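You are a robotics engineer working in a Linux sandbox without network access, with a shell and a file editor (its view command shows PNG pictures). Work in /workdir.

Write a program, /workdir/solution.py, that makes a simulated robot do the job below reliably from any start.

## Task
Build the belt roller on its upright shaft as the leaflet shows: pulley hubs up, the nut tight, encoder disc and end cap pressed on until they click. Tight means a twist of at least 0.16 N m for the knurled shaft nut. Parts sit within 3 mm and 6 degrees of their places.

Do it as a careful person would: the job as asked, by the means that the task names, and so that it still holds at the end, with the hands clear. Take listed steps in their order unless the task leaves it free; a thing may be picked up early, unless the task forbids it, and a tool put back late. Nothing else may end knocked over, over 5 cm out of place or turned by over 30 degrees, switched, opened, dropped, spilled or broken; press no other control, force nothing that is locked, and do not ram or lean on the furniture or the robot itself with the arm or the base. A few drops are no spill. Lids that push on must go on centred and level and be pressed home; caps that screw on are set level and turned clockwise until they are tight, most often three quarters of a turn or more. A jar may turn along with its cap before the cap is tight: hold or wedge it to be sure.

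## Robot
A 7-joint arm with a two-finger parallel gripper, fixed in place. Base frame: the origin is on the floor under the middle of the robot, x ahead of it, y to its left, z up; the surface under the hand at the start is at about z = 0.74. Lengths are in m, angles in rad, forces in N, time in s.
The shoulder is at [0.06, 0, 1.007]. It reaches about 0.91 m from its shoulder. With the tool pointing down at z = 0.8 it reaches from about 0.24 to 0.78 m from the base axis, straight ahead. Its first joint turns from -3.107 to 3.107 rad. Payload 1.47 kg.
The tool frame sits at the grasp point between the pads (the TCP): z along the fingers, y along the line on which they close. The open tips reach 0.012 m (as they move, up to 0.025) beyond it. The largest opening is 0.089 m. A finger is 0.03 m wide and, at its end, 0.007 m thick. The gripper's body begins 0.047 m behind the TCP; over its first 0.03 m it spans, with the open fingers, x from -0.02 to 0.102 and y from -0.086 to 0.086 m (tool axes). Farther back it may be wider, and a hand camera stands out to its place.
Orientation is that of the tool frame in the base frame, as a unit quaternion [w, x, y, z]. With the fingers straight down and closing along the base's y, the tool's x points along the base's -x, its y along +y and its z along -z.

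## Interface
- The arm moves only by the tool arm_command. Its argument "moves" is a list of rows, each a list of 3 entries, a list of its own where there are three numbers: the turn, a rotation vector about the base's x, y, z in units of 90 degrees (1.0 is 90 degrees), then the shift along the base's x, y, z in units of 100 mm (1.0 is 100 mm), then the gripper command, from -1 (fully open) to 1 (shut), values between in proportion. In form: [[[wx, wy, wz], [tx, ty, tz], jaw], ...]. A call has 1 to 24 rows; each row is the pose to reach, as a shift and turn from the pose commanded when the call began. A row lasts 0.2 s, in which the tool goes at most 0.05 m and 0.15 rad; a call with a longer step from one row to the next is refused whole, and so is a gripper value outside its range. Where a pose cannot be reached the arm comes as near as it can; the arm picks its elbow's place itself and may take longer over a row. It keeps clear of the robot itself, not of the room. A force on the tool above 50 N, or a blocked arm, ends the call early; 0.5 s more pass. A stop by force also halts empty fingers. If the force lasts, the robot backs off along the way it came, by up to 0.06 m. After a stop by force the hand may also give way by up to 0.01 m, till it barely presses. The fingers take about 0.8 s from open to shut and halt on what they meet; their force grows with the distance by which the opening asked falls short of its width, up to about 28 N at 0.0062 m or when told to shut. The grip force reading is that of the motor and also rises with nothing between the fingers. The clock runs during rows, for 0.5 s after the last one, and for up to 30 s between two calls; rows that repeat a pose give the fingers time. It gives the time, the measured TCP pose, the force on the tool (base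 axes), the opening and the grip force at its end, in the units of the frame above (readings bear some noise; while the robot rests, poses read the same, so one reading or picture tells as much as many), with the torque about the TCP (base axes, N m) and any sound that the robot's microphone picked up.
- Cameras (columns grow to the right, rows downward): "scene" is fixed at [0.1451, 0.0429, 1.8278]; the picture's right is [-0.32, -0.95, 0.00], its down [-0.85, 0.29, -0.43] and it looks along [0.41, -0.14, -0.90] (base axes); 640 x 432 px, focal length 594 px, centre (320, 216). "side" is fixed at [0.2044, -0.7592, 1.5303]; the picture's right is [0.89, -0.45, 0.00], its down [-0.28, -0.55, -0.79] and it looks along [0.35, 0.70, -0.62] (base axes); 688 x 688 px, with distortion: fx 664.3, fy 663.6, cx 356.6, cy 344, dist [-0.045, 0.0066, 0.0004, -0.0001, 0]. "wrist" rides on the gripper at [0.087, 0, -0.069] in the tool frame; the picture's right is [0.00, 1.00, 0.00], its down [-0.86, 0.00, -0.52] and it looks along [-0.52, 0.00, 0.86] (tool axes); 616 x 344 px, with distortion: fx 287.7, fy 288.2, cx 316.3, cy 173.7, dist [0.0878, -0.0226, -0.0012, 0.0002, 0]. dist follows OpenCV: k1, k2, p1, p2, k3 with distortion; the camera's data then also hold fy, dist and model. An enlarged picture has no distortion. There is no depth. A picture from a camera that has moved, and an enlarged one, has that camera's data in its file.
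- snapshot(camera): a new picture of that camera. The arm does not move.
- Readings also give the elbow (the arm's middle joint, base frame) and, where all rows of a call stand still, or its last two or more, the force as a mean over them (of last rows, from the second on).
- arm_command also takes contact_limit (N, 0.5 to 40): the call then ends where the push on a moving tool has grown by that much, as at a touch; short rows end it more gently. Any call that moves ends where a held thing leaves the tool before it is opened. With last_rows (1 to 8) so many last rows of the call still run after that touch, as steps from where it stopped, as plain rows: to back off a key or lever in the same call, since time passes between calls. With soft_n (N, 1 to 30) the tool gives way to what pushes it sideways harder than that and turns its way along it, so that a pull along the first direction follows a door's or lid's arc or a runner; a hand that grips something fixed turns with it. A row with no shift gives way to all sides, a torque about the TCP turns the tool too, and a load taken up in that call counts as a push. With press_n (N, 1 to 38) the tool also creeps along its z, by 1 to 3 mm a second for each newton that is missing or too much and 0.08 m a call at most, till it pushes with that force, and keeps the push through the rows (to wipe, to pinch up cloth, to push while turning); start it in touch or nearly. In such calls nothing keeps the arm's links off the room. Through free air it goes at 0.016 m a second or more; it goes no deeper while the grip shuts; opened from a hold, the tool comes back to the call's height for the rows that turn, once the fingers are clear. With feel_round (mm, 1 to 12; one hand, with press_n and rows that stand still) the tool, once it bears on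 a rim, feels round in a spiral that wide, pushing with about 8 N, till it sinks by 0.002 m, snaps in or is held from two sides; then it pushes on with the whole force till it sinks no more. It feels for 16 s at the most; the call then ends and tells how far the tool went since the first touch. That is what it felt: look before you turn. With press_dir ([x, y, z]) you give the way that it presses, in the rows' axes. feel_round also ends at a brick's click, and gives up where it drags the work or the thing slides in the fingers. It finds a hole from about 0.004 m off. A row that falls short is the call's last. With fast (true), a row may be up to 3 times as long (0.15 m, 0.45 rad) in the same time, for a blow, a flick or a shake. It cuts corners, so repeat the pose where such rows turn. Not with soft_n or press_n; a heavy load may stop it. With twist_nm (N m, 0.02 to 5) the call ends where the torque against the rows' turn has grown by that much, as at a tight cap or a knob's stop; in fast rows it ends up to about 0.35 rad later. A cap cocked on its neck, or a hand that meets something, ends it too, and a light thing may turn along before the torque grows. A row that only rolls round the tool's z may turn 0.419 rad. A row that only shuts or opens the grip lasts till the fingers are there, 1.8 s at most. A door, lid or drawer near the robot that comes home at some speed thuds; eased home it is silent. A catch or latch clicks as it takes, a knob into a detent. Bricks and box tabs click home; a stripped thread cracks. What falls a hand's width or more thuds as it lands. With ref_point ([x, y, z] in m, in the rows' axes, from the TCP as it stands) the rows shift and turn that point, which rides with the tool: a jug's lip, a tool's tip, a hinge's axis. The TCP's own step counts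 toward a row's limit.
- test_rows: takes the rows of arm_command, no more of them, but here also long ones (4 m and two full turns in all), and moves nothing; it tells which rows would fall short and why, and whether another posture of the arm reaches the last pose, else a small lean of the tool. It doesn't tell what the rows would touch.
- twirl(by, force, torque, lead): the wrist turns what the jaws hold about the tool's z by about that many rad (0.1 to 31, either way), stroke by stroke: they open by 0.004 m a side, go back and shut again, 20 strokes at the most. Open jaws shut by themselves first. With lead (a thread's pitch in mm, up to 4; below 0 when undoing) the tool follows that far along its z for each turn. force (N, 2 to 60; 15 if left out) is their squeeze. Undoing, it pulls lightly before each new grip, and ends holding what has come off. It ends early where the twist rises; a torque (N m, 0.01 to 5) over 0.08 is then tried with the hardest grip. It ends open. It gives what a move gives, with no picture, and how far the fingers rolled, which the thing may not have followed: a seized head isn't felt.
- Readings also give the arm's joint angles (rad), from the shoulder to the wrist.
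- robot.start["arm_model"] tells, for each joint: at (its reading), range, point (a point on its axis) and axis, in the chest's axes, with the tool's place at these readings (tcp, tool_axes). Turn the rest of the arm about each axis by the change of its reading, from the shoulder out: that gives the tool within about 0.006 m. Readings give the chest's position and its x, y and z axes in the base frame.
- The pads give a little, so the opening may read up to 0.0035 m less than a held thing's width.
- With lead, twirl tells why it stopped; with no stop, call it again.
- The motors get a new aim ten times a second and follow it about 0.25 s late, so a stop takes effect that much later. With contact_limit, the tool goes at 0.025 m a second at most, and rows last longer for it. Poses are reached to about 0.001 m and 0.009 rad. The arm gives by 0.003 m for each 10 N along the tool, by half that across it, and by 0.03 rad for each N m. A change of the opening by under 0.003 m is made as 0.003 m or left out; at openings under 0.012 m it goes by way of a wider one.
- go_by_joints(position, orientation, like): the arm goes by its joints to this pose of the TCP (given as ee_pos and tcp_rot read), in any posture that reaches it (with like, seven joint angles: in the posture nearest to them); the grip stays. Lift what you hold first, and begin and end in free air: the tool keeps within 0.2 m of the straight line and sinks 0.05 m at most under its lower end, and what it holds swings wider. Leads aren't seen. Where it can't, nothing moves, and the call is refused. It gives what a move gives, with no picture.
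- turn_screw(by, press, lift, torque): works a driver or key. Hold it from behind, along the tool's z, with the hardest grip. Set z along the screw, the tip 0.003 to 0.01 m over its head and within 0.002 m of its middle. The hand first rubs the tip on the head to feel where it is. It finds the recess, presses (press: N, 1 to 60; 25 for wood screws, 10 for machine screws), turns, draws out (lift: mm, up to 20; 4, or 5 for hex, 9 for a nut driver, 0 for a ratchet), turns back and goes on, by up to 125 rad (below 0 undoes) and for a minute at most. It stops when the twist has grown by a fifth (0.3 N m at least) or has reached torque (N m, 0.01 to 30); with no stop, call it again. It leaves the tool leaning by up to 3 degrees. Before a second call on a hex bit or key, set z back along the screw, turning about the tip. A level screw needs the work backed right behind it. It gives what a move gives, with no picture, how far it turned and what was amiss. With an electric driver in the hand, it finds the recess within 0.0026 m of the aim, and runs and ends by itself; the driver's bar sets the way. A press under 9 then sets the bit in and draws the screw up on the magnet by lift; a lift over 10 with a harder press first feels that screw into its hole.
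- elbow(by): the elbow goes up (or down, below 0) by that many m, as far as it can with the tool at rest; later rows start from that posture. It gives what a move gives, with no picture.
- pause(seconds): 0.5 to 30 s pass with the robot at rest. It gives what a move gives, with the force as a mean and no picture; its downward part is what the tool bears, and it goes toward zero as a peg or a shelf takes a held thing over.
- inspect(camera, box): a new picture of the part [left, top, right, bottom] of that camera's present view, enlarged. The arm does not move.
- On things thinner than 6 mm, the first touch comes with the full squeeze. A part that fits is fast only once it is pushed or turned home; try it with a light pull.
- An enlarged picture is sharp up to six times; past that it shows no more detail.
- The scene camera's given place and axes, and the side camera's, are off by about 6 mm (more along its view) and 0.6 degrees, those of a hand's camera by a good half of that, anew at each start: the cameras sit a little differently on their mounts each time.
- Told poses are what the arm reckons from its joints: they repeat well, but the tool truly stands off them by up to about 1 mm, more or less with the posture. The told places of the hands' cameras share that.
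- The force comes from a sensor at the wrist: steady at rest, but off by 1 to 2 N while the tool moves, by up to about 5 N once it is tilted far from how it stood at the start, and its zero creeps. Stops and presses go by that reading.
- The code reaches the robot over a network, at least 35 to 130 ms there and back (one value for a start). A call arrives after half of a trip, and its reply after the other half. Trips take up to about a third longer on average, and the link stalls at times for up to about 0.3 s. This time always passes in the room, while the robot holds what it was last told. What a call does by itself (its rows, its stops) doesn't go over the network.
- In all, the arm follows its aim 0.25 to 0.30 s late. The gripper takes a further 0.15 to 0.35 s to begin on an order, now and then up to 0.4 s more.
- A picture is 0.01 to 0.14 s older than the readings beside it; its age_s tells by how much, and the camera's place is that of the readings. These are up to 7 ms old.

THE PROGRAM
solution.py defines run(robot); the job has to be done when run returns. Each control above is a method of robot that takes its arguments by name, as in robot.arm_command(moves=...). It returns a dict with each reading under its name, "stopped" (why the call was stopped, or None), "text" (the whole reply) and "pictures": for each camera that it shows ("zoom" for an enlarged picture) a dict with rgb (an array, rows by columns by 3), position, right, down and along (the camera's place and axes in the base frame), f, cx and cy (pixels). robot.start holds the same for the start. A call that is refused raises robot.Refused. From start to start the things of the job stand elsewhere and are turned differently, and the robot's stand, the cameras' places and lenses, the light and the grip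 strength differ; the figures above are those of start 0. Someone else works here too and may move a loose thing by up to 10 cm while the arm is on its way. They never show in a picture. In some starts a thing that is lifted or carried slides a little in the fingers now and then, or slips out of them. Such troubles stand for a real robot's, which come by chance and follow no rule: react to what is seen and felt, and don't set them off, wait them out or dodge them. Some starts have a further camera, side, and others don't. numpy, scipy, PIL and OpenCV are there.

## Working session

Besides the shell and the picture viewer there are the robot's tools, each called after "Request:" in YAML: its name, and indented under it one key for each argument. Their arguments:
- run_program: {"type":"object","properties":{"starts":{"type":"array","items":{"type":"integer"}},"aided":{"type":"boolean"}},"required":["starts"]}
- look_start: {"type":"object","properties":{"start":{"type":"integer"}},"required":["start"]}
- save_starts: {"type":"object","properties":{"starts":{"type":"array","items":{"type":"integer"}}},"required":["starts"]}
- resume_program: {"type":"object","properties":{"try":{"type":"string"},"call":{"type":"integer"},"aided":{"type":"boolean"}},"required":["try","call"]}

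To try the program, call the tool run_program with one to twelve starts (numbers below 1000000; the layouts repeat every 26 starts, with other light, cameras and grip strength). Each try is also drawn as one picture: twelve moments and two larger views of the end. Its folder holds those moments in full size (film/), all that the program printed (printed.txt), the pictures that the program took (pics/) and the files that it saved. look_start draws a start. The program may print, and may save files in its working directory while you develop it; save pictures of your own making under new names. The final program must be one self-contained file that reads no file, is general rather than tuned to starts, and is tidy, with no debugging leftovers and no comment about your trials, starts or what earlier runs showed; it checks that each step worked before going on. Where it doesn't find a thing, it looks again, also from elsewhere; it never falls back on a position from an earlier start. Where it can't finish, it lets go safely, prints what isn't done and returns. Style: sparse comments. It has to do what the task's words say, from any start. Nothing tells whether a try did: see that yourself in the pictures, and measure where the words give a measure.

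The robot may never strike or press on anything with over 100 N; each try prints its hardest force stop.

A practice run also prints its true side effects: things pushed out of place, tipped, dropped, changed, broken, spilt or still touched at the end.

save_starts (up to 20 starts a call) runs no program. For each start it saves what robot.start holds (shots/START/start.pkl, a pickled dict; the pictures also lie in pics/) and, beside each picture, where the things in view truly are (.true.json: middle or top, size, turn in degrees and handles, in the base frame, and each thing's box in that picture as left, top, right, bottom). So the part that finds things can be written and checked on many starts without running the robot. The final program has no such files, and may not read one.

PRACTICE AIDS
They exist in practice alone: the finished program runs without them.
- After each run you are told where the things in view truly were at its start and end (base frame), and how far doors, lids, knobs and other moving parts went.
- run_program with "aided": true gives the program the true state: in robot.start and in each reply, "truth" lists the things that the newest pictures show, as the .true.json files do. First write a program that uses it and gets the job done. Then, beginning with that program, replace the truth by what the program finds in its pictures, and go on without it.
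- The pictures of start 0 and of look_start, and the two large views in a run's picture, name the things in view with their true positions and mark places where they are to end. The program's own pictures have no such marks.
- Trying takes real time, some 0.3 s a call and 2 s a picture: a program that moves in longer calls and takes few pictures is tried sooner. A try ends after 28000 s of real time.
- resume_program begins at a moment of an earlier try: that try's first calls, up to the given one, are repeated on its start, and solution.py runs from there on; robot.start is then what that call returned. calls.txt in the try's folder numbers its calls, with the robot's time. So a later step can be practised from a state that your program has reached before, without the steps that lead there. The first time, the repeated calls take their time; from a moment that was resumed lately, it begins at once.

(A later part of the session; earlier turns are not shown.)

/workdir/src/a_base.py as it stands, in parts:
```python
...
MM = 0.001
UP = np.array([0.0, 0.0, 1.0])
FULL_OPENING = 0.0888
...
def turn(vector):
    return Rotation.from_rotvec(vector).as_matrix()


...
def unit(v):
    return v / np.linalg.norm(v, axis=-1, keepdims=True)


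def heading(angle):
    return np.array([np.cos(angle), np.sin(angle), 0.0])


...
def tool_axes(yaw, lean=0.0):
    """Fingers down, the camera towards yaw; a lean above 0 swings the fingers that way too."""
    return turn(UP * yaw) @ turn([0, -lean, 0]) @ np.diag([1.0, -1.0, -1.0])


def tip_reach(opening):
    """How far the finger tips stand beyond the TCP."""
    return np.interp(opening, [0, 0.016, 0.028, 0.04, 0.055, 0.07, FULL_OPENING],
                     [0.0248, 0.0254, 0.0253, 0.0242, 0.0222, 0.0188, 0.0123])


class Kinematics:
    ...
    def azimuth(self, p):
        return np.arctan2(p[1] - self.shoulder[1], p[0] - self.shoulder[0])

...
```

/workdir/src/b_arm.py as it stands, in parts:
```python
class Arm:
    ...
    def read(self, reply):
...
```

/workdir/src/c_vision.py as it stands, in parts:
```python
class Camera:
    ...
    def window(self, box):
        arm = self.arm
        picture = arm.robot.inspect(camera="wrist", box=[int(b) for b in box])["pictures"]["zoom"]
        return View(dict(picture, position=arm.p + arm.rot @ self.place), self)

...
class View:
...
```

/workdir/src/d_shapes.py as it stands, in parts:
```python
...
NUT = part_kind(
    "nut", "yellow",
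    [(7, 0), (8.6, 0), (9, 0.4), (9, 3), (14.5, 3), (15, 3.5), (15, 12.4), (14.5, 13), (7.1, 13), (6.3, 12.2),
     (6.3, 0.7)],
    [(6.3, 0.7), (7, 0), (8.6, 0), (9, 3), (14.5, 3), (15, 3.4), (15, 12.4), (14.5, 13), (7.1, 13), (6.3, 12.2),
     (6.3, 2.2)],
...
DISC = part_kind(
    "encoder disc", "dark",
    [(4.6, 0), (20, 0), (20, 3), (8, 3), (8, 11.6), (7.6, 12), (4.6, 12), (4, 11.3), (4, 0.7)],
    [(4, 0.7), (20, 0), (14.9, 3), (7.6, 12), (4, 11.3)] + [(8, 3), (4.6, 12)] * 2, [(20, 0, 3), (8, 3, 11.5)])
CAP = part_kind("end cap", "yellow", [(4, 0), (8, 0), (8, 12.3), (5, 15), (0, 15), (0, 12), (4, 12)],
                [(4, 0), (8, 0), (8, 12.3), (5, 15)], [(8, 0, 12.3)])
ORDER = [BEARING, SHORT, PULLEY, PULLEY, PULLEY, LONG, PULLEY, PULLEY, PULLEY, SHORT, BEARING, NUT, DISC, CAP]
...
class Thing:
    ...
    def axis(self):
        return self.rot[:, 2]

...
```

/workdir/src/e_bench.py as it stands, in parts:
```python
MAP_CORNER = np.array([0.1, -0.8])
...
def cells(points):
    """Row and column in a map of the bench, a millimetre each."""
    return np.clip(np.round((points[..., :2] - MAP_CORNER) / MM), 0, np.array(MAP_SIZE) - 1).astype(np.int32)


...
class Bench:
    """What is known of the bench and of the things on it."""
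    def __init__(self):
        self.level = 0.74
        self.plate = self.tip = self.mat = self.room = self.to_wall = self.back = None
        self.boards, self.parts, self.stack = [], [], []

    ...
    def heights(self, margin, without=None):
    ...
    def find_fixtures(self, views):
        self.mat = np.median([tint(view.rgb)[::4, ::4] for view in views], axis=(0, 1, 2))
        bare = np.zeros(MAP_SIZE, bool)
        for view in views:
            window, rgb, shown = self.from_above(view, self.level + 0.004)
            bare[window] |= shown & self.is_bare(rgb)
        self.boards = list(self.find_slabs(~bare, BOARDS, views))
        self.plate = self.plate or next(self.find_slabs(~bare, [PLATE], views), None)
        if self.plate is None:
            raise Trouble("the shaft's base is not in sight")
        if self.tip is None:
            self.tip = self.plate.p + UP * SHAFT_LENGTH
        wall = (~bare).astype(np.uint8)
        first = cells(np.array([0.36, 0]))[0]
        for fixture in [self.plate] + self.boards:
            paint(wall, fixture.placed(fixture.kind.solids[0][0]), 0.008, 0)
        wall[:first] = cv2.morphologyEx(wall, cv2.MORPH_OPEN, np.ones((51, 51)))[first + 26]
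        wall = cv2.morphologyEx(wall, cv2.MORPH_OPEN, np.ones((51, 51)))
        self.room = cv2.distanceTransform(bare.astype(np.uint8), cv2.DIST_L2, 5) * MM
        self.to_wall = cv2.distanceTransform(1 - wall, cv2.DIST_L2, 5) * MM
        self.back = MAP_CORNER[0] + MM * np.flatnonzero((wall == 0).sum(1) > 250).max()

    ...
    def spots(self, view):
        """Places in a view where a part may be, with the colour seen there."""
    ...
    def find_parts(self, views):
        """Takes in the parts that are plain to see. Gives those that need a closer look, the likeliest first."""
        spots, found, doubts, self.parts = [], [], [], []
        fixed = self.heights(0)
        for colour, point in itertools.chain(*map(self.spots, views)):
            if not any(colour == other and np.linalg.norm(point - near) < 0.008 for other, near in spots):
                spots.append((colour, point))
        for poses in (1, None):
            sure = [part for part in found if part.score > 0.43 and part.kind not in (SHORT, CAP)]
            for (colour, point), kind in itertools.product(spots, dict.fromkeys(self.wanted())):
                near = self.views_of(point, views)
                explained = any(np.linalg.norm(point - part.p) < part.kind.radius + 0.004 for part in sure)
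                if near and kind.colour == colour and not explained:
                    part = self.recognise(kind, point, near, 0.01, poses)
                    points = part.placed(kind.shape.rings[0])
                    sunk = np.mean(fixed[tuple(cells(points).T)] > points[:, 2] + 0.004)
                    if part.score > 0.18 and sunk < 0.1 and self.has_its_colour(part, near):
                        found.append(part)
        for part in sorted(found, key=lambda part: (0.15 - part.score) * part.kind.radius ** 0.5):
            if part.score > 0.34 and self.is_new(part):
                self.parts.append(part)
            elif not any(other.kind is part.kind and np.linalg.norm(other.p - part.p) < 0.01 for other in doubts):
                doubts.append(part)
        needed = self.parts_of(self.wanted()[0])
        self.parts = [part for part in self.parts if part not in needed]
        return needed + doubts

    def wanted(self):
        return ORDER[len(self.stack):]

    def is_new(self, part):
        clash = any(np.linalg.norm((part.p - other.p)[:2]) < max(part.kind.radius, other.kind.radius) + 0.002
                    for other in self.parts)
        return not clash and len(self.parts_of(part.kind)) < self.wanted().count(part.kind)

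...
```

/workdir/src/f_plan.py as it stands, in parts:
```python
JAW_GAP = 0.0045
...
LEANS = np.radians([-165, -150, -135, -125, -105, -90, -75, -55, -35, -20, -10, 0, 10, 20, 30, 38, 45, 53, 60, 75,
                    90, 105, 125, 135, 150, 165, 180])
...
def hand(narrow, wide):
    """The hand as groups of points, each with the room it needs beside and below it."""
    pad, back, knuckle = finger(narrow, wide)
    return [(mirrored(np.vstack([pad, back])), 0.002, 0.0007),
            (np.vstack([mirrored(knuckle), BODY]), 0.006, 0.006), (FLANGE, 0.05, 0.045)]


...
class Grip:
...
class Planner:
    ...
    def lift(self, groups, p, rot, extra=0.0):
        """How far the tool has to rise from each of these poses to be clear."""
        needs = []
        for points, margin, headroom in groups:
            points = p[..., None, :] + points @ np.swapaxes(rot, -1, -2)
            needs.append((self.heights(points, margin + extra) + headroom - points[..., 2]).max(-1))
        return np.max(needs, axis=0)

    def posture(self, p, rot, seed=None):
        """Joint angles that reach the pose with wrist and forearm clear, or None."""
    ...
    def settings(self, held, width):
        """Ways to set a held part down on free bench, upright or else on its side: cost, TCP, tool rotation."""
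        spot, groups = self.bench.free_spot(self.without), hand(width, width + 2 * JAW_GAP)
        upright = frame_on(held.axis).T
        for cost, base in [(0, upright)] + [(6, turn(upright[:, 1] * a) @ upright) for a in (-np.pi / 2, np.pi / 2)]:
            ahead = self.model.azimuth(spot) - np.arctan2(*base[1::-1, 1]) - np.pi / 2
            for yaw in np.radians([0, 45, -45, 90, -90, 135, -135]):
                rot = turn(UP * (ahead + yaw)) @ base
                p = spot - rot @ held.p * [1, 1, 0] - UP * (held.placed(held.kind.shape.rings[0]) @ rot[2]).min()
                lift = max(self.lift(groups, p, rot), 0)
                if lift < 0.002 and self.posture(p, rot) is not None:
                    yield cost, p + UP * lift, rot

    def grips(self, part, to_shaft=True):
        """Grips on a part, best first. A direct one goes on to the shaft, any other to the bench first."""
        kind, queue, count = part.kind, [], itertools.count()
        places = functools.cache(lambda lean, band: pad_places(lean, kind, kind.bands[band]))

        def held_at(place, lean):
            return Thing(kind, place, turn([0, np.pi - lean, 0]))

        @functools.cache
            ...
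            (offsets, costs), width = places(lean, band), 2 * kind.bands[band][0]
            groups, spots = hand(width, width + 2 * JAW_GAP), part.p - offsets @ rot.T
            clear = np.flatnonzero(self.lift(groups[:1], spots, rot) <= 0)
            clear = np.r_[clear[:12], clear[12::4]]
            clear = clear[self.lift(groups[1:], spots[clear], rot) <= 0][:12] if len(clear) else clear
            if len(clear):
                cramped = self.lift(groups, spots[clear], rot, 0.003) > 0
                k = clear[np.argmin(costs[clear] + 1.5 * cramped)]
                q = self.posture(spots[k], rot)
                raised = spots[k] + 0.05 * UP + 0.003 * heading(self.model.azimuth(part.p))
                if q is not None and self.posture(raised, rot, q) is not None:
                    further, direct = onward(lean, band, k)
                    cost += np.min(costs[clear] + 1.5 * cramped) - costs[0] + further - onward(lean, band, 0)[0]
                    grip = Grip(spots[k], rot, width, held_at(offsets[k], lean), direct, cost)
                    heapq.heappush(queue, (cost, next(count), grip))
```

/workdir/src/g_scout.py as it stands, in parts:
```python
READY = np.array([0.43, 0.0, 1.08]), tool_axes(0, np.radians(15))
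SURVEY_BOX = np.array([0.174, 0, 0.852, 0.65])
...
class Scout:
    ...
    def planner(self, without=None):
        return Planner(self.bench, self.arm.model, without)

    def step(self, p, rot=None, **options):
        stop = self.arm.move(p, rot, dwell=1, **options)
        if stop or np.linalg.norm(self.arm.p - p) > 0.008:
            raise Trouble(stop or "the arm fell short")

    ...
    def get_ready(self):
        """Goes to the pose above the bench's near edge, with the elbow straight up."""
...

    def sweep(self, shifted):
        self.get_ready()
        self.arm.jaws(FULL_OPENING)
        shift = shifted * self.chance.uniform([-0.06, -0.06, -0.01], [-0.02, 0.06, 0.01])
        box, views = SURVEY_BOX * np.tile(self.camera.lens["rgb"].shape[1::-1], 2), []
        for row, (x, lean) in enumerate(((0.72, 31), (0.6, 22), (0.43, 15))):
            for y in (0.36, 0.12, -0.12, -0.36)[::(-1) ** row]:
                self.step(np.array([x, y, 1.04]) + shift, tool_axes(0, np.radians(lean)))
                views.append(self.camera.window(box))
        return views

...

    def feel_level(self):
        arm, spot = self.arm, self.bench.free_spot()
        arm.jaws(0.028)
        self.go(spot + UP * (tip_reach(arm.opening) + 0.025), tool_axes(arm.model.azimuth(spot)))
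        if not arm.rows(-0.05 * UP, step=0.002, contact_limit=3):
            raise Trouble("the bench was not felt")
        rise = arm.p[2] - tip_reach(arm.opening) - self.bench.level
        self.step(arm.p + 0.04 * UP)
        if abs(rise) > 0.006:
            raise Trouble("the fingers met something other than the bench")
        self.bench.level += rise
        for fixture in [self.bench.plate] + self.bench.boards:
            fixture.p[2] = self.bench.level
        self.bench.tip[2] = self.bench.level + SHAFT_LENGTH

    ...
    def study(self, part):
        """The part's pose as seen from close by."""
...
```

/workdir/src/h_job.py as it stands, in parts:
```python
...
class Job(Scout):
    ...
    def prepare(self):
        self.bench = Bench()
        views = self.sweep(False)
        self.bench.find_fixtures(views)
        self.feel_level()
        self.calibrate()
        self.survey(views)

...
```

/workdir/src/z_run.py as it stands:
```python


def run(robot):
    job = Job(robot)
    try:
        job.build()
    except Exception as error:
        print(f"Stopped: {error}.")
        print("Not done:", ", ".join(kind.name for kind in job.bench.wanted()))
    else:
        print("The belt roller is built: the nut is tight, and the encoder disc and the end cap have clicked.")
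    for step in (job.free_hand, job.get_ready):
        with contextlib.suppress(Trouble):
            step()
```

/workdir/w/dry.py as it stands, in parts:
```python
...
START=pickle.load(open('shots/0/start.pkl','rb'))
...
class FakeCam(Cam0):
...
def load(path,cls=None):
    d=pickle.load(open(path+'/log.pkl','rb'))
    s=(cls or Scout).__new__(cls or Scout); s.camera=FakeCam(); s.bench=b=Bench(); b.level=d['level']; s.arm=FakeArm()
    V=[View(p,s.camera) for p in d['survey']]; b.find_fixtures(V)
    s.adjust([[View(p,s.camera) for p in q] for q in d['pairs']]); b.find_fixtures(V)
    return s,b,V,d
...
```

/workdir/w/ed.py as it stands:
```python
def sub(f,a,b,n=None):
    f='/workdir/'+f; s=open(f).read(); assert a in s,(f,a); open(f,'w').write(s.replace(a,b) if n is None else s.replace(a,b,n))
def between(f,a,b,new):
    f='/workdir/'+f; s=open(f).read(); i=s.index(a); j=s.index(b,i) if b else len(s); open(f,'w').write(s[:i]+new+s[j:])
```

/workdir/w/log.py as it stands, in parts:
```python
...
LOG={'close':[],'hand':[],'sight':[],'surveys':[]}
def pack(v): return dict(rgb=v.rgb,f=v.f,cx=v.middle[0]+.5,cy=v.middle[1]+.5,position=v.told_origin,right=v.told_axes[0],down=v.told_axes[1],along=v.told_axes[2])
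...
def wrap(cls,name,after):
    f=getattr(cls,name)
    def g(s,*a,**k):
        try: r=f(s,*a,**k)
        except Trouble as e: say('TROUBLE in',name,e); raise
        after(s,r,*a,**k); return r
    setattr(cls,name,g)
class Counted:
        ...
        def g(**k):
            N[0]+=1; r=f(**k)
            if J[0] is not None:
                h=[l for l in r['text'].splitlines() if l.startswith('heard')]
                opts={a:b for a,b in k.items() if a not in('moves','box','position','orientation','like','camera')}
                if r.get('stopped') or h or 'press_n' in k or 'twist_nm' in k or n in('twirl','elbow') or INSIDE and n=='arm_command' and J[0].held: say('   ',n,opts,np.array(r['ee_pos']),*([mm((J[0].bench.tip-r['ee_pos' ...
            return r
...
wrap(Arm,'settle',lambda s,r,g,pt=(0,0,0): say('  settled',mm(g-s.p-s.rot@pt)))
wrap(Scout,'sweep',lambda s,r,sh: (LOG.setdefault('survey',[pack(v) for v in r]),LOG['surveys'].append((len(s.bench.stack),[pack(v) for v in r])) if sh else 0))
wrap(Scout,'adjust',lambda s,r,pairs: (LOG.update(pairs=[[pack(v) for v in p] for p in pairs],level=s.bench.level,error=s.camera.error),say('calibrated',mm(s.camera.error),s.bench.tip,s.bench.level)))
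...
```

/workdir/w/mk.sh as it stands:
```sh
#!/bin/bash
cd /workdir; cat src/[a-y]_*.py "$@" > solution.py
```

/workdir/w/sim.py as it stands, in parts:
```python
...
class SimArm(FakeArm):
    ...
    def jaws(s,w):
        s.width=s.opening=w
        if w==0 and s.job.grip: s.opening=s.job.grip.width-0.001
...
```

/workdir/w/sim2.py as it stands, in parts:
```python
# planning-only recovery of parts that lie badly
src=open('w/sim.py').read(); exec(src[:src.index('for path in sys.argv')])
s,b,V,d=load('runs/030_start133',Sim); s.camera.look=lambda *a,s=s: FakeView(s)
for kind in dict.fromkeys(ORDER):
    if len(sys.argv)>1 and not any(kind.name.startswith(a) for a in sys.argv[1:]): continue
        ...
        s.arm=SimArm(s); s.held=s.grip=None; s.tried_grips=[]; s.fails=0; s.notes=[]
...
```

View /workdir/start0/pics/000_side.png

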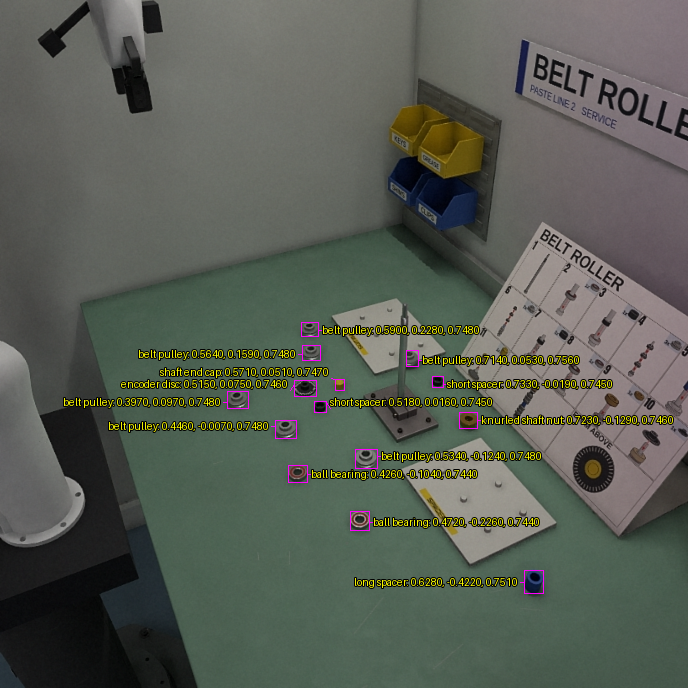

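```bash
cd /workdir && cat > w/t33.py <<'E'
exec(open('w/dry.py').read())
c=START['pictures']['side']
def ray(u,v):
    K=np.array([[c['f'],0,c['cx']],[0,c['fy'],c['cy']],[0,0,1]]); xy=cv2.undistortPoints(np.array([[[u,v]]],float),K,np.array(c['dist']))[0,0]
    return xy[0]*np.array(c['right'])+xy[1]*np.array(c['down'])+np.array(c['along'])
for n,(u,v),x in [('panel tr',(501,122),.99),('panel br',(486,240),.99),('panel tl',(418,79),.99),('yellow back top',(484,137),.985),('yellow front bottom',(447,178),.9),('blue front bottom',(445,230),.9),('leaflet tl',(542,223),.93)]:
    r=ray(u,v); print(n,np.array(c['position'])+r*(x-c['position'][0])/r[0])
s,b,V,d=load('runs/034_start144')
[b.parts.append(p) for p in filter(b.is_new,b.find_parts(V))]
far=max(b.parts,key=lambda p:p.p[0]); b.parts=[far]; b.stack=ORDER[:8]
print(b.back, b.tip)
h=b.heights(0.002); print([(round(y,2),round(float(h[tuple(cells(np.array([0.86,y])))]),2)) for y in np.arange(-0.03,0.1,0.01)])
for bd in (0.09,0.0):
  BIN_DEPTH=bd
  for dx in (0,0.002,0.005,0.01,0.02,0.03):
    far.p=np.array([0.8603+dx,0.0683,0.748]); t0=time.time()
    gs=list(itertools.islice(s.planner(far).grips(far),3))
    print(bd,dx,[(round(g.cost,1),g.direct,g.width,g.rot[:,2].round(2).tolist()) for g in gs],round(time.time()-t0,1))
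E
OMP_NUM_THREADS=1 python w/t33.py
```

```text
panel tr [0.99   0.2139 1.0992]
panel br [0.99   0.2122 0.8504]
panel tl [0.99   0.5155 1.0987]
yellow back top [0.985  0.2531 1.0579]
yellow front bottom [0.9    0.2433 0.9934]
blue front bottom [0.9    0.2344 0.8844]
leaflet tl [ 0.93   -0.0029  1.0054]
0.992 [ 0.6855 -0.0536  0.966 ]
[(-0.03, 0.82), (-0.02, 0.74), (-0.01, 0.74), (0.0, 0.74), (0.01, 0.74), (0.02, 0.74), (0.03, 0.74), (0.04, 0.74), (0.05, 0.76), (0.06, 0.76), (0.07, 0.76), (0.08, 0.76), (0.09, 0.74)]
0.09 0 [(2.5, True, 0.021, [0.44, -0.44, -0.79]), (2.6, True, 0.021, [0.61, -0.35, -0.71]), (2.7, True, 0.021, [0.5, -0.5, -0.71])] 0.7
0.09 0.002 [(2.6, True, 0.021, [0.61, -0.35, -0.71]), (2.7, True, 0.021, [0.5, -0.5, -0.71]), (3.1, True, 0.021, [0.56, -0.56, -0.6])] 0.9
0.09 0.005 [(2.6, True, 0.021, [0.61, -0.35, -0.71]), (2.7, True, 0.021, [0.5, -0.5, -0.71]), (3.1, True, 0.021, [0.56, -0.56, -0.6])] 0.9
0.09 0.01 [(2.6, True, 0.021, [0.61, -0.35, -0.71]), (3.1, True, 0.021, [0.56, -0.56, -0.6]), (3.4, True, 0.021, [0.61, -0.61, -0.5])] 1.1
0.09 0.02 [(3.0, True, 0.021, [0.69, -0.4, -0.6]), (3.4, True, 0.021, [0.61, -0.61, -0.5]), (4.1, True, 0.034, [0.69, -0.4, -0.6])] 1.4
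0.09 0.03 [(3.0, True, 0.021, [0.69, -0.4, -0.6]), (3.3, True, 0.021, [0.75, -0.43, -0.5]), (4.1, True, 0.034, [0.69, -0.4, -0.6])] 1.4
0.0 0 [(2.2, True, 0.021, [0.5, 0.0, -0.87]), (2.2, True, 0.021, [0.48, -0.13, -0.87]), (2.3, True, 0.021, [0.43, -0.25, -0.87])] 0.5
0.0 0.002 [(2.2, True, 0.021, [0.5, 0.0, -0.87]), (2.2, True, 0.021, [0.48, -0.13, -0.87]), (2.3, True, 0.021, [0.43, -0.25, -0.87])] 0.5
0.0 0.005 [(2.2, True, 0.021, [0.5, 0.0, -0.87]), (2.2, True, 0.021, [0.48, -0.13, -0.87]), (2.3, True, 0.021, [0.43, -0.25, -0.87])] 0.4
0.0 0.01 [(2.2, True, 0.021, [0.5, 0.0, -0.87]), (2.2, True, 0.021, [0.48, -0.13, -0.87]), (2.3, True, 0.021, [0.59, -0.16, -0.79])] 0.5
0.0 0.02 [(2.2, True, 0.021, [0.5, 0.0, -0.87]), (2.2, True, 0.021, [0.48, -0.13, -0.87]), (2.3, True, 0.021, [0.59, -0.16, -0.79])] 0.5
0.0 0.03 [(2.2, True, 0.021, [0.5, 0.0, -0.87]), (2.3, True, 0.021, [0.59, -0.16, -0.79]), (2.4, True, 0.021, [0.53, -0.31, -0.79])] 0.5
```

```bash
cd /workdir && cat > w/t33.py <<'E'
exec(open('w/dry.py').read())
s,b,V,d=load('runs/034_start144')
b.stack=ORDER[:8]
print([(n,len(v)) for n,v in d['surveys']])
for n,W in [(0,d['survey'])]+d['surveys'][1:]:
    W=[View(p,s.camera) for p in W]; b.find_fixtures(W)
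    b.stack=ORDER[:n]; [b.parts.append(p) for p in filter(b.is_new,b.find_parts(W))]; b.stack=ORDER[:8]
    far=max(b.parts,key=lambda p:p.p[0]); b.parts=[p for p in b.parts if p is far or p.kind in (DISC,CAP,NUT)]
    print(b.back,far.p,far.axis,[(p.kind.name,p.p) for p in b.parts])
    gs=list(itertools.islice(s.planner(far).grips(far),3))
    print([(round(g.cost,1),g.direct,g.width,g.rot[:,2].round(2).tolist()) for g in gs])
E
OMP_NUM_THREADS=1 python w/t33.py; grep -n "raised" runs/034_start144/*.py 2>/dev/null; ls runs/034_start144
```

```text
[(1, 12), (8, 12), (8, 12), (8, 12)]
0.992 [0.8609 0.0679 0.7481] [0. 0. 1.] [('nut', array([ 0.6058, -0.1282,  0.7466])), ('end cap', array([ 0.6898, -0.1475,  0.7476])), ('pulley', array([0.8609, 0.0679, 0.7481])), ('encoder disc', array([0.7677, 0.1094, 0.7461]))]
[(2.5, True, 0.021, [0.44, -0.44, -0.79]), (2.6, True, 0.021, [0.61, -0.35, -0.71]), (2.7, True, 0.021, [0.5, -0.5, -0.71])]
0.956 [0.8609 0.068  0.7481] [0. 0. 1.] [('nut', array([ 0.6058, -0.1282,  0.7466])), ('end cap', array([ 0.6899, -0.1478,  0.7485])), ('encoder disc', array([0.768 , 0.1093, 0.7461])), ('pulley', array([0.8609, 0.068 , 0.7481]))]
[]
0.965 [0.8607 0.0681 0.7481] [0. 0. 1.] [('nut', array([ 0.606 , -0.1286,  0.7466])), ('end cap', array([ 0.6898, -0.1478,  0.7486])), ('encoder disc', array([0.7675, 0.1097, 0.7461])), ('pulley', array([0.8607, 0.0681, 0.7481]))]
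[(6.5, True, 0.021, [0.55, -0.15, -0.82]), (8.3, True, 0.034, [0.55, -0.15, -0.82])]
0.968 [0.8611 0.0682 0.7481] [0. 0. 1.] [('nut', array([ 0.6058, -0.1278,  0.7466])), ('end cap', array([ 0.6901, -0.1472,  0.7476])), ('encoder disc', array([0.7679, 0.1096, 0.7461])), ('pulley', array([0.8611, 0.0682, 0.7481]))]
[(6.5, True, 0.021, [0.55, -0.15, -0.82]), (7.3, True, 0.034, [0.55, -0.15, -0.82])]
1036:                raised = spots[k] + 0.05 * UP + 0.003 * heading(self.model.azimuth(part.p))
1037:                if q is not None and self.posture(raised, rot, q) is not None:
calls.txt
film
film.png
log.pkl
pics
printed.txt
solution.py
trace.txt
```

```bash
cd /workdir && cp -r src w/src_034 && cat > w/p40.py <<'E'
exec(open('w/ed.py').read())
between('src/g_scout.py','    def sweep(self, shifted):','    def feel_level','''    def sweep(self, columns, shift=(0, 0, 0)):
        """Pictures of the bench from above. Once the shaft is known, the hand keeps near it and off the side wall."""
        self.get_ready()
        self.arm.jaws(FULL_OPENING)
        box, views = SURVEY_BOX * np.tile(self.camera.lens["rgb"].shape[1::-1], 2), []
        for column, y in enumerate(columns):
            for x, lean in ((0.43, 15), (0.6, 22), (0.72, 31))[::(-1) ** column]:
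                p = np.array([x, y, 1.04]) + shift
                if self.bench.tip is not None:
                    p[1] = np.clip(p[1], self.bench.tip[1] - 0.42, self.bench.tip[1] + 0.42)
                self.step(p, tool_axes(0, np.radians(lean)))
                views.append(self.camera.window(box))
        self.step(*READY)
        return views

    def survey(self, views=()):
        bench = self.bench
        for attempt in range(3):
            if attempt or not views:
                shift = self.chance.uniform([-0.06, -0.06, -0.01], [-0.02, 0.06, 0.01])
                views = [*self.sweep((0.36, 0.12, -0.12, -0.36), shift), *views[:12]]
            bench.find_fixtures(views)
            for part in itertools.islice(filter(bench.is_new, bench.find_parts(views)), 12):
                with contextlib.suppress(Trouble):
                    self.study(part)
                    bench.parts += [part] * bench.is_new(part)
            if len(bench.parts) == len(bench.wanted()):
                return

''')
sub('src/h_job.py','''        views = self.sweep(False)
        self.bench.find_fixtures(views)
''','''        views = self.sweep((0.12, -0.12))
        with contextlib.suppress(Trouble):
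            self.bench.find_fixtures(views)
        views += self.sweep((0.36, -0.36))
        self.bench = Bench()
        self.bench.find_fixtures(views)
''')
sub('src/e_bench.py','''        self.level = 0.74
        self.plate = self.tip = self.mat = self.room = self.to_wall = self.back = None''','''        self.level, self.back = 0.74, 0.0
        self.plate = self.tip = self.mat = self.room = self.to_wall = None''')
sub('src/e_bench.py','self.back = MAP_CORNER[0] + MM * np.flatnonzero((wall == 0).sum(1) > 250).max()','self.back = max(self.back, MAP_CORNER[0] + MM * np.flatnonzero((wall == 0).sum(1) > 250).max())')
sub('src/e_bench.py','spots, found, doubts, self.parts = [], [], [], []','spots, found, doubts, earlier, self.parts = [], [], [], self.parts, []')
sub('src/e_bench.py','return needed + doubts','return needed + earlier + doubts')
sub('src/f_plan.py','''        for cost, base in [(0, upright)] + [(6, turn(upright[:, 1] * a) @ upright) for a in (-np.pi / 2, np.pi / 2)]:
''','''        for cost, base in [(0, upright)] + [(6, turn(upright[:, 1] * a) @ upright) for a in (-np.pi / 2, np.pi / 2)]:
''')
sub('src/f_plan.py','''                if lift < 0.002 and self.posture(p, rot) is not None:
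                    yield cost, p + UP * lift, rot
''','''                if lift < 0.012 and self.posture(p, rot) is not None:
                    yield cost + 400 * lift, p + UP * lift, rot
''')
sub('src/f_plan.py','''                q = self.posture(spots[k], rot)
                raised = spots[k] + 0.05 * UP + 0.003 * heading(self.model.azimuth(part.p))
                if q is not None and self.posture(raised, rot, q) is not None:
''','''                if self.can_lift(spots[k], rot):
''')
sub('src/f_plan.py','''    def grips(self, part, to_shaft=True):''','''    def can_lift(self, p, rot):
        q = self.posture(p, rot)
        raised = p + 0.05 * UP + 0.003 * heading(self.model.azimuth(p))
        return q is not None and self.posture(raised, rot, q) is not None

    def face_grips(self, part):
        """Grips on the ends of a part that lies on its side, to move it to where there is room."""
        width = part.kind.height
        for depth, lean, y in itertools.product((0.005, 0.001), sorted(LEANS, key=abs), (part.axis, -part.axis)):
            z = turn(y * lean) @ unit(y[2] * y - UP)
            rot, place = np.c_[np.cross(y, z), y, z], UP * (tip_reach(width) - depth)
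            p = part.p - rot @ place
            if z[2] < -0.45 and self.lift(hand(width, width + 2 * JAW_GAP), p, rot) <= 0 and self.can_lift(p, rot):
                yield Grip(p, rot, width, Thing(part.kind, place, rot.T @ part.rot), False, 30)

    def grips(self, part, to_shaft=True):''')
open('src/f_plan.py','a').write('''        if abs(part.axis[2]) < 0.6:
            yield from self.face_grips(part)
''')
sub('w/log.py',"wrap(Scout,'sweep',lambda s,r,sh: (LOG.setdefault('survey',[pack(v) for v in r]),LOG['surveys'].append((len(s.bench.stack),[pack(v) for v in r])) if sh else 0))",
"wrap(Scout,'sweep',lambda s,r,cols,sh=None: LOG['surveys'].append((len(s.bench.stack),[pack(v) for v in r])) if len(cols)==4 else LOG.__setitem__('survey',(LOG['survey'] if cols[0]>0.2 else [])+[pack(v) for v in r]))")
E
python w/p40.py && (OMP_NUM_THREADS=1 python w/sim2.py bear short long > w/o1.txt 2>&1 & OMP_NUM_THREADS=1 python w/sim2.py pul nut enc end > w/o2.txt 2>&1; wait; cat w/o1.txt w/o2.txt | cut -c1-200)
```

```text
bearing 90 0 (0.52, 0.3) ok bea:53/5 bad 0 t 3
bearing 90 90 (0.52, 0.3) ok bea:53/5 bad 0 t 3
bearing 90 200 (0.76, -0.3) ok set-bea bea:53/5 bad 0 t 5
bearing 90 290 (0.76, -0.3) ok bea:45/66 bad 0 t 4
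short spacer 90 0 (0.52, 0.3) ok sho:53/12 bad 0 t 3
short spacer 90 90 (0.52, 0.3) ok sho:53/12 bad 0 t 3
short spacer 90 200 (0.76, -0.3) ok set-sho sho:53/12 bad 0 t 5
short spacer 90 290 (0.76, -0.3) ok sho:-35/7 bad 0 t 3
long spacer 90 0 (0.52, 0.3) ok lon:45/0 bad 0 t 3
long spacer 90 90 (0.52, 0.3) ok lon:53/0 bad 0 t 3
long spacer 90 200 (0.76, -0.3) ok set-lon lon:45/0 bad 0 t 6
long spacer 90 290 (0.76, -0.3) ok lon:45/0 bad 0 t 4
pulley 180 0 (0.52, 0.3) ok set-pul pul:60/0 bad 0 t 4
pulley 180 0 (0.76, -0.3) ok set-pul pul:60/0 bad 1 t 6
pulley 90 0 (0.52, 0.3) ok pul:60/0 bad 0 t 3
pulley 90 90 (0.52, 0.3) ok pul:60/0 bad 0 t 3
pulley 90 200 (0.76, -0.3) ok pul:90/0 bad 0 t 4
pulley 90 290 (0.76, -0.3) ok pul:-35/0 bad 0 t 3
pulley 155 0 (0.52, 0.3) ok set-pul pul:60/0 bad 0 t 4
pulley 155 90 (0.52, 0.3) ok set-pul pul:60/0 bad 0 t 4
pulley 155 180 (0.52, 0.3) ok set-pul pul:60/0 bad 0 t 4
nut 180 0 (0.52, 0.3) ok set-nut nut:53/0 bad 0 t 7
nut 180 0 (0.76, -0.3) ok set-nut nut:45/0 bad 0 t 7
nut 90 0 (0.52, 0.3) ok nut:45/0 bad 0 t 3
nut 90 90 (0.52, 0.3) ok nut:53/0 bad 0 t 3
nut 90 200 (0.76, -0.3) ok set-nut nut:45/0 bad 0 t 4
nut 90 290 (0.76, -0.3) ok nut:45/0 bad 0 t 3
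encoder disc 180 0 (0.52, 0.3) ok set-enc enc:53/0 bad 0 t 4
encoder disc 180 0 (0.76, -0.3) ok set-enc enc:53/0 bad 0 t 6
encoder disc 155 0 (0.52, 0.3) ok enc:-105/0 bad 0 t 3
encoder disc 155 90 (0.52, 0.3) ok enc:-105/0 bad 0 t 3
encoder disc 155 180 (0.52, 0.3) ok enc:-105/0 bad 0 t 3
end cap 180 0 (0.52, 0.3) ok set-end end:53/0 bad 0 t 6
end cap 180 0 (0.76, -0.3) ok set-end end:53/0 bad 0 t 6
end cap 90 0 (0.52, 0.3) ok end:45/0 bad 0 t 3
end cap 90 90 (0.52, 0.3) ok end:53/0 bad 0 t 2
Trying again: no end cap is in sight that the fingers can get at
end cap 90 200 (0.76, -0.3) FAIL  bad 0 t 2
end cap 90 290 (0.76, -0.3) ok end:-35/0 bad 0 t 3
```

```bash
cd /workdir && cat > w/p41.py <<'E'
exec(open('w/ed.py').read())
between('src/f_plan.py','        width = part.kind.height\n','    def grips(self','''        width = part.kind.height
        groups, tip = hand(width, width + 2 * JAW_GAP), tip_reach(width)
        places = [np.array([x, 0, tip - depth]) for x in (0, 0.009, -0.009) for depth in (0.005, 0.001)]
        for place, lean, y in itertools.product(places, sorted(LEANS, key=abs), (part.axis, -part.axis)):
            z = turn(y * lean) @ unit(y[2] * y - UP)
            rot = np.c_[np.cross(y, z), y, z]
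            p = part.p - rot @ place
            if z[2] < -0.45 and self.lift(groups, p, rot) <= 0 and self.can_lift(p, rot):
                yield Grip(p, rot, width, Thing(part.kind, place, rot.T @ part.rot), False, 30)

''')
E
python w/p41.py; cat > w/t34.py <<'E'
exec(open('w/dry.py').read())
for path in sorted(glob.glob('runs/03[024]_start*/log.pkl')):
    d=pickle.load(open(path,'rb')); cam=FakeCam()
    V=[View(p,cam) for p in d['survey']]; out=[]
    for W in ([V[i] for i in (1,2,5,6,9,10)],V):
        b=Bench()
        try: b.find_fixtures(W); out.append((b.plate.p[:2].round(3).tolist(),round(b.back,3),round(b.to_wall[tuple(cells(READY[0]))],2)))
        except Trouble as e: out.append('none')
    print(path[5:17],out,flush=True)
E
(OMP_NUM_THREADS=1 python w/sim2.py end > w/o1.txt 2>&1 & OMP_NUM_THREADS=1 python w/t34.py; wait; cat w/o1.txt)
```

```text
030_start131 [([0.681, -0.055], 0.986, 0.39), ([0.681, -0.055], 0.988, 0.39)]
030_start132 [([0.635, 0.095], 0.908, 0.34), ([0.635, 0.095], 0.988, 0.34)]
030_start133 [([0.637, 0.045], 0.991, 0.34), ([0.635, 0.048], 0.99, 0.34)]
030_start134 [([0.681, -0.056], 0.989, 0.38), ([0.681, -0.056], 0.989, 0.38)]
030_start135 [([0.634, 0.095], 0.993, 0.31), ([0.635, 0.096], 0.992, 0.33)]
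030_start136 [([0.638, -0.107], 0.989, 0.26), ([0.638, -0.107], 0.989, 0.36)]
032_start137 [([0.635, 0.094], 0.989, 0.25), ([0.634, 0.092], 0.989, 0.34)]
032_start138 [([0.632, -0.053], 0.98, 0.35), ([0.632, -0.053], 0.981, 0.35)]
032_start139 [([0.681, -0.053], 0.988, 0.39), ([0.681, -0.053], 0.988, 0.39)]
032_start140 [([0.635, 0.041], 0.992, 0.33), ([0.635, 0.041], 0.992, 0.33)]
032_start141 [([0.643, 0.051], 0.991, 0.35), ([0.642, 0.05], 0.991, 0.35)]
032_start142 [([0.633, -0.011], 0.988, 0.35), ([0.633, -0.011], 0.988, 0.35)]
034_start143 [([0.632, 0.045], 0.988, 0.33), ([0.632, 0.045], 0.987, 0.33)]
034_start144 [([0.685, -0.051], 0.988, 0.25), ([0.685, -0.051], 0.988, 0.4)]
034_start145 [([0.631, 0.093], 0.989, 0.26), ([0.631, 0.093], 0.989, 0.33)]
034_start146 [([0.633, -0.005], 0.989, 0.33), ([0.633, -0.005], 0.989, 0.33)]
034_start147 [([0.686, 0.044], 0.991, 0.39), ([0.686, 0.044], 0.991, 0.39)]
034_start148 [([0.63, 0.193], 0.837, 0.33), ([0.628, 0.197], 0.985, 0.33)]
end cap 180 0 (0.52, 0.3) ok set-end end:53/0 bad 0 t 6
end cap 180 0 (0.76, -0.3) ok set-end end:53/0 bad 0 t 6
end cap 90 0 (0.52, 0.3) ok end:45/0 bad 0 t 3
end cap 90 90 (0.52, 0.3) ok end:53/0 bad 0 t 3
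end cap 90 200 (0.76, -0.3) ok set-end end:45/0 bad 0 t 6
end cap 90 290 (0.76, -0.3) ok end:-35/0 bad 0 t 3
```

```bash
cd /workdir && w/mk.sh src/z_run.py w/log.py && python -c "import ast;ast.parse(open('solution.py').read())"
```

```text
(no output)
```

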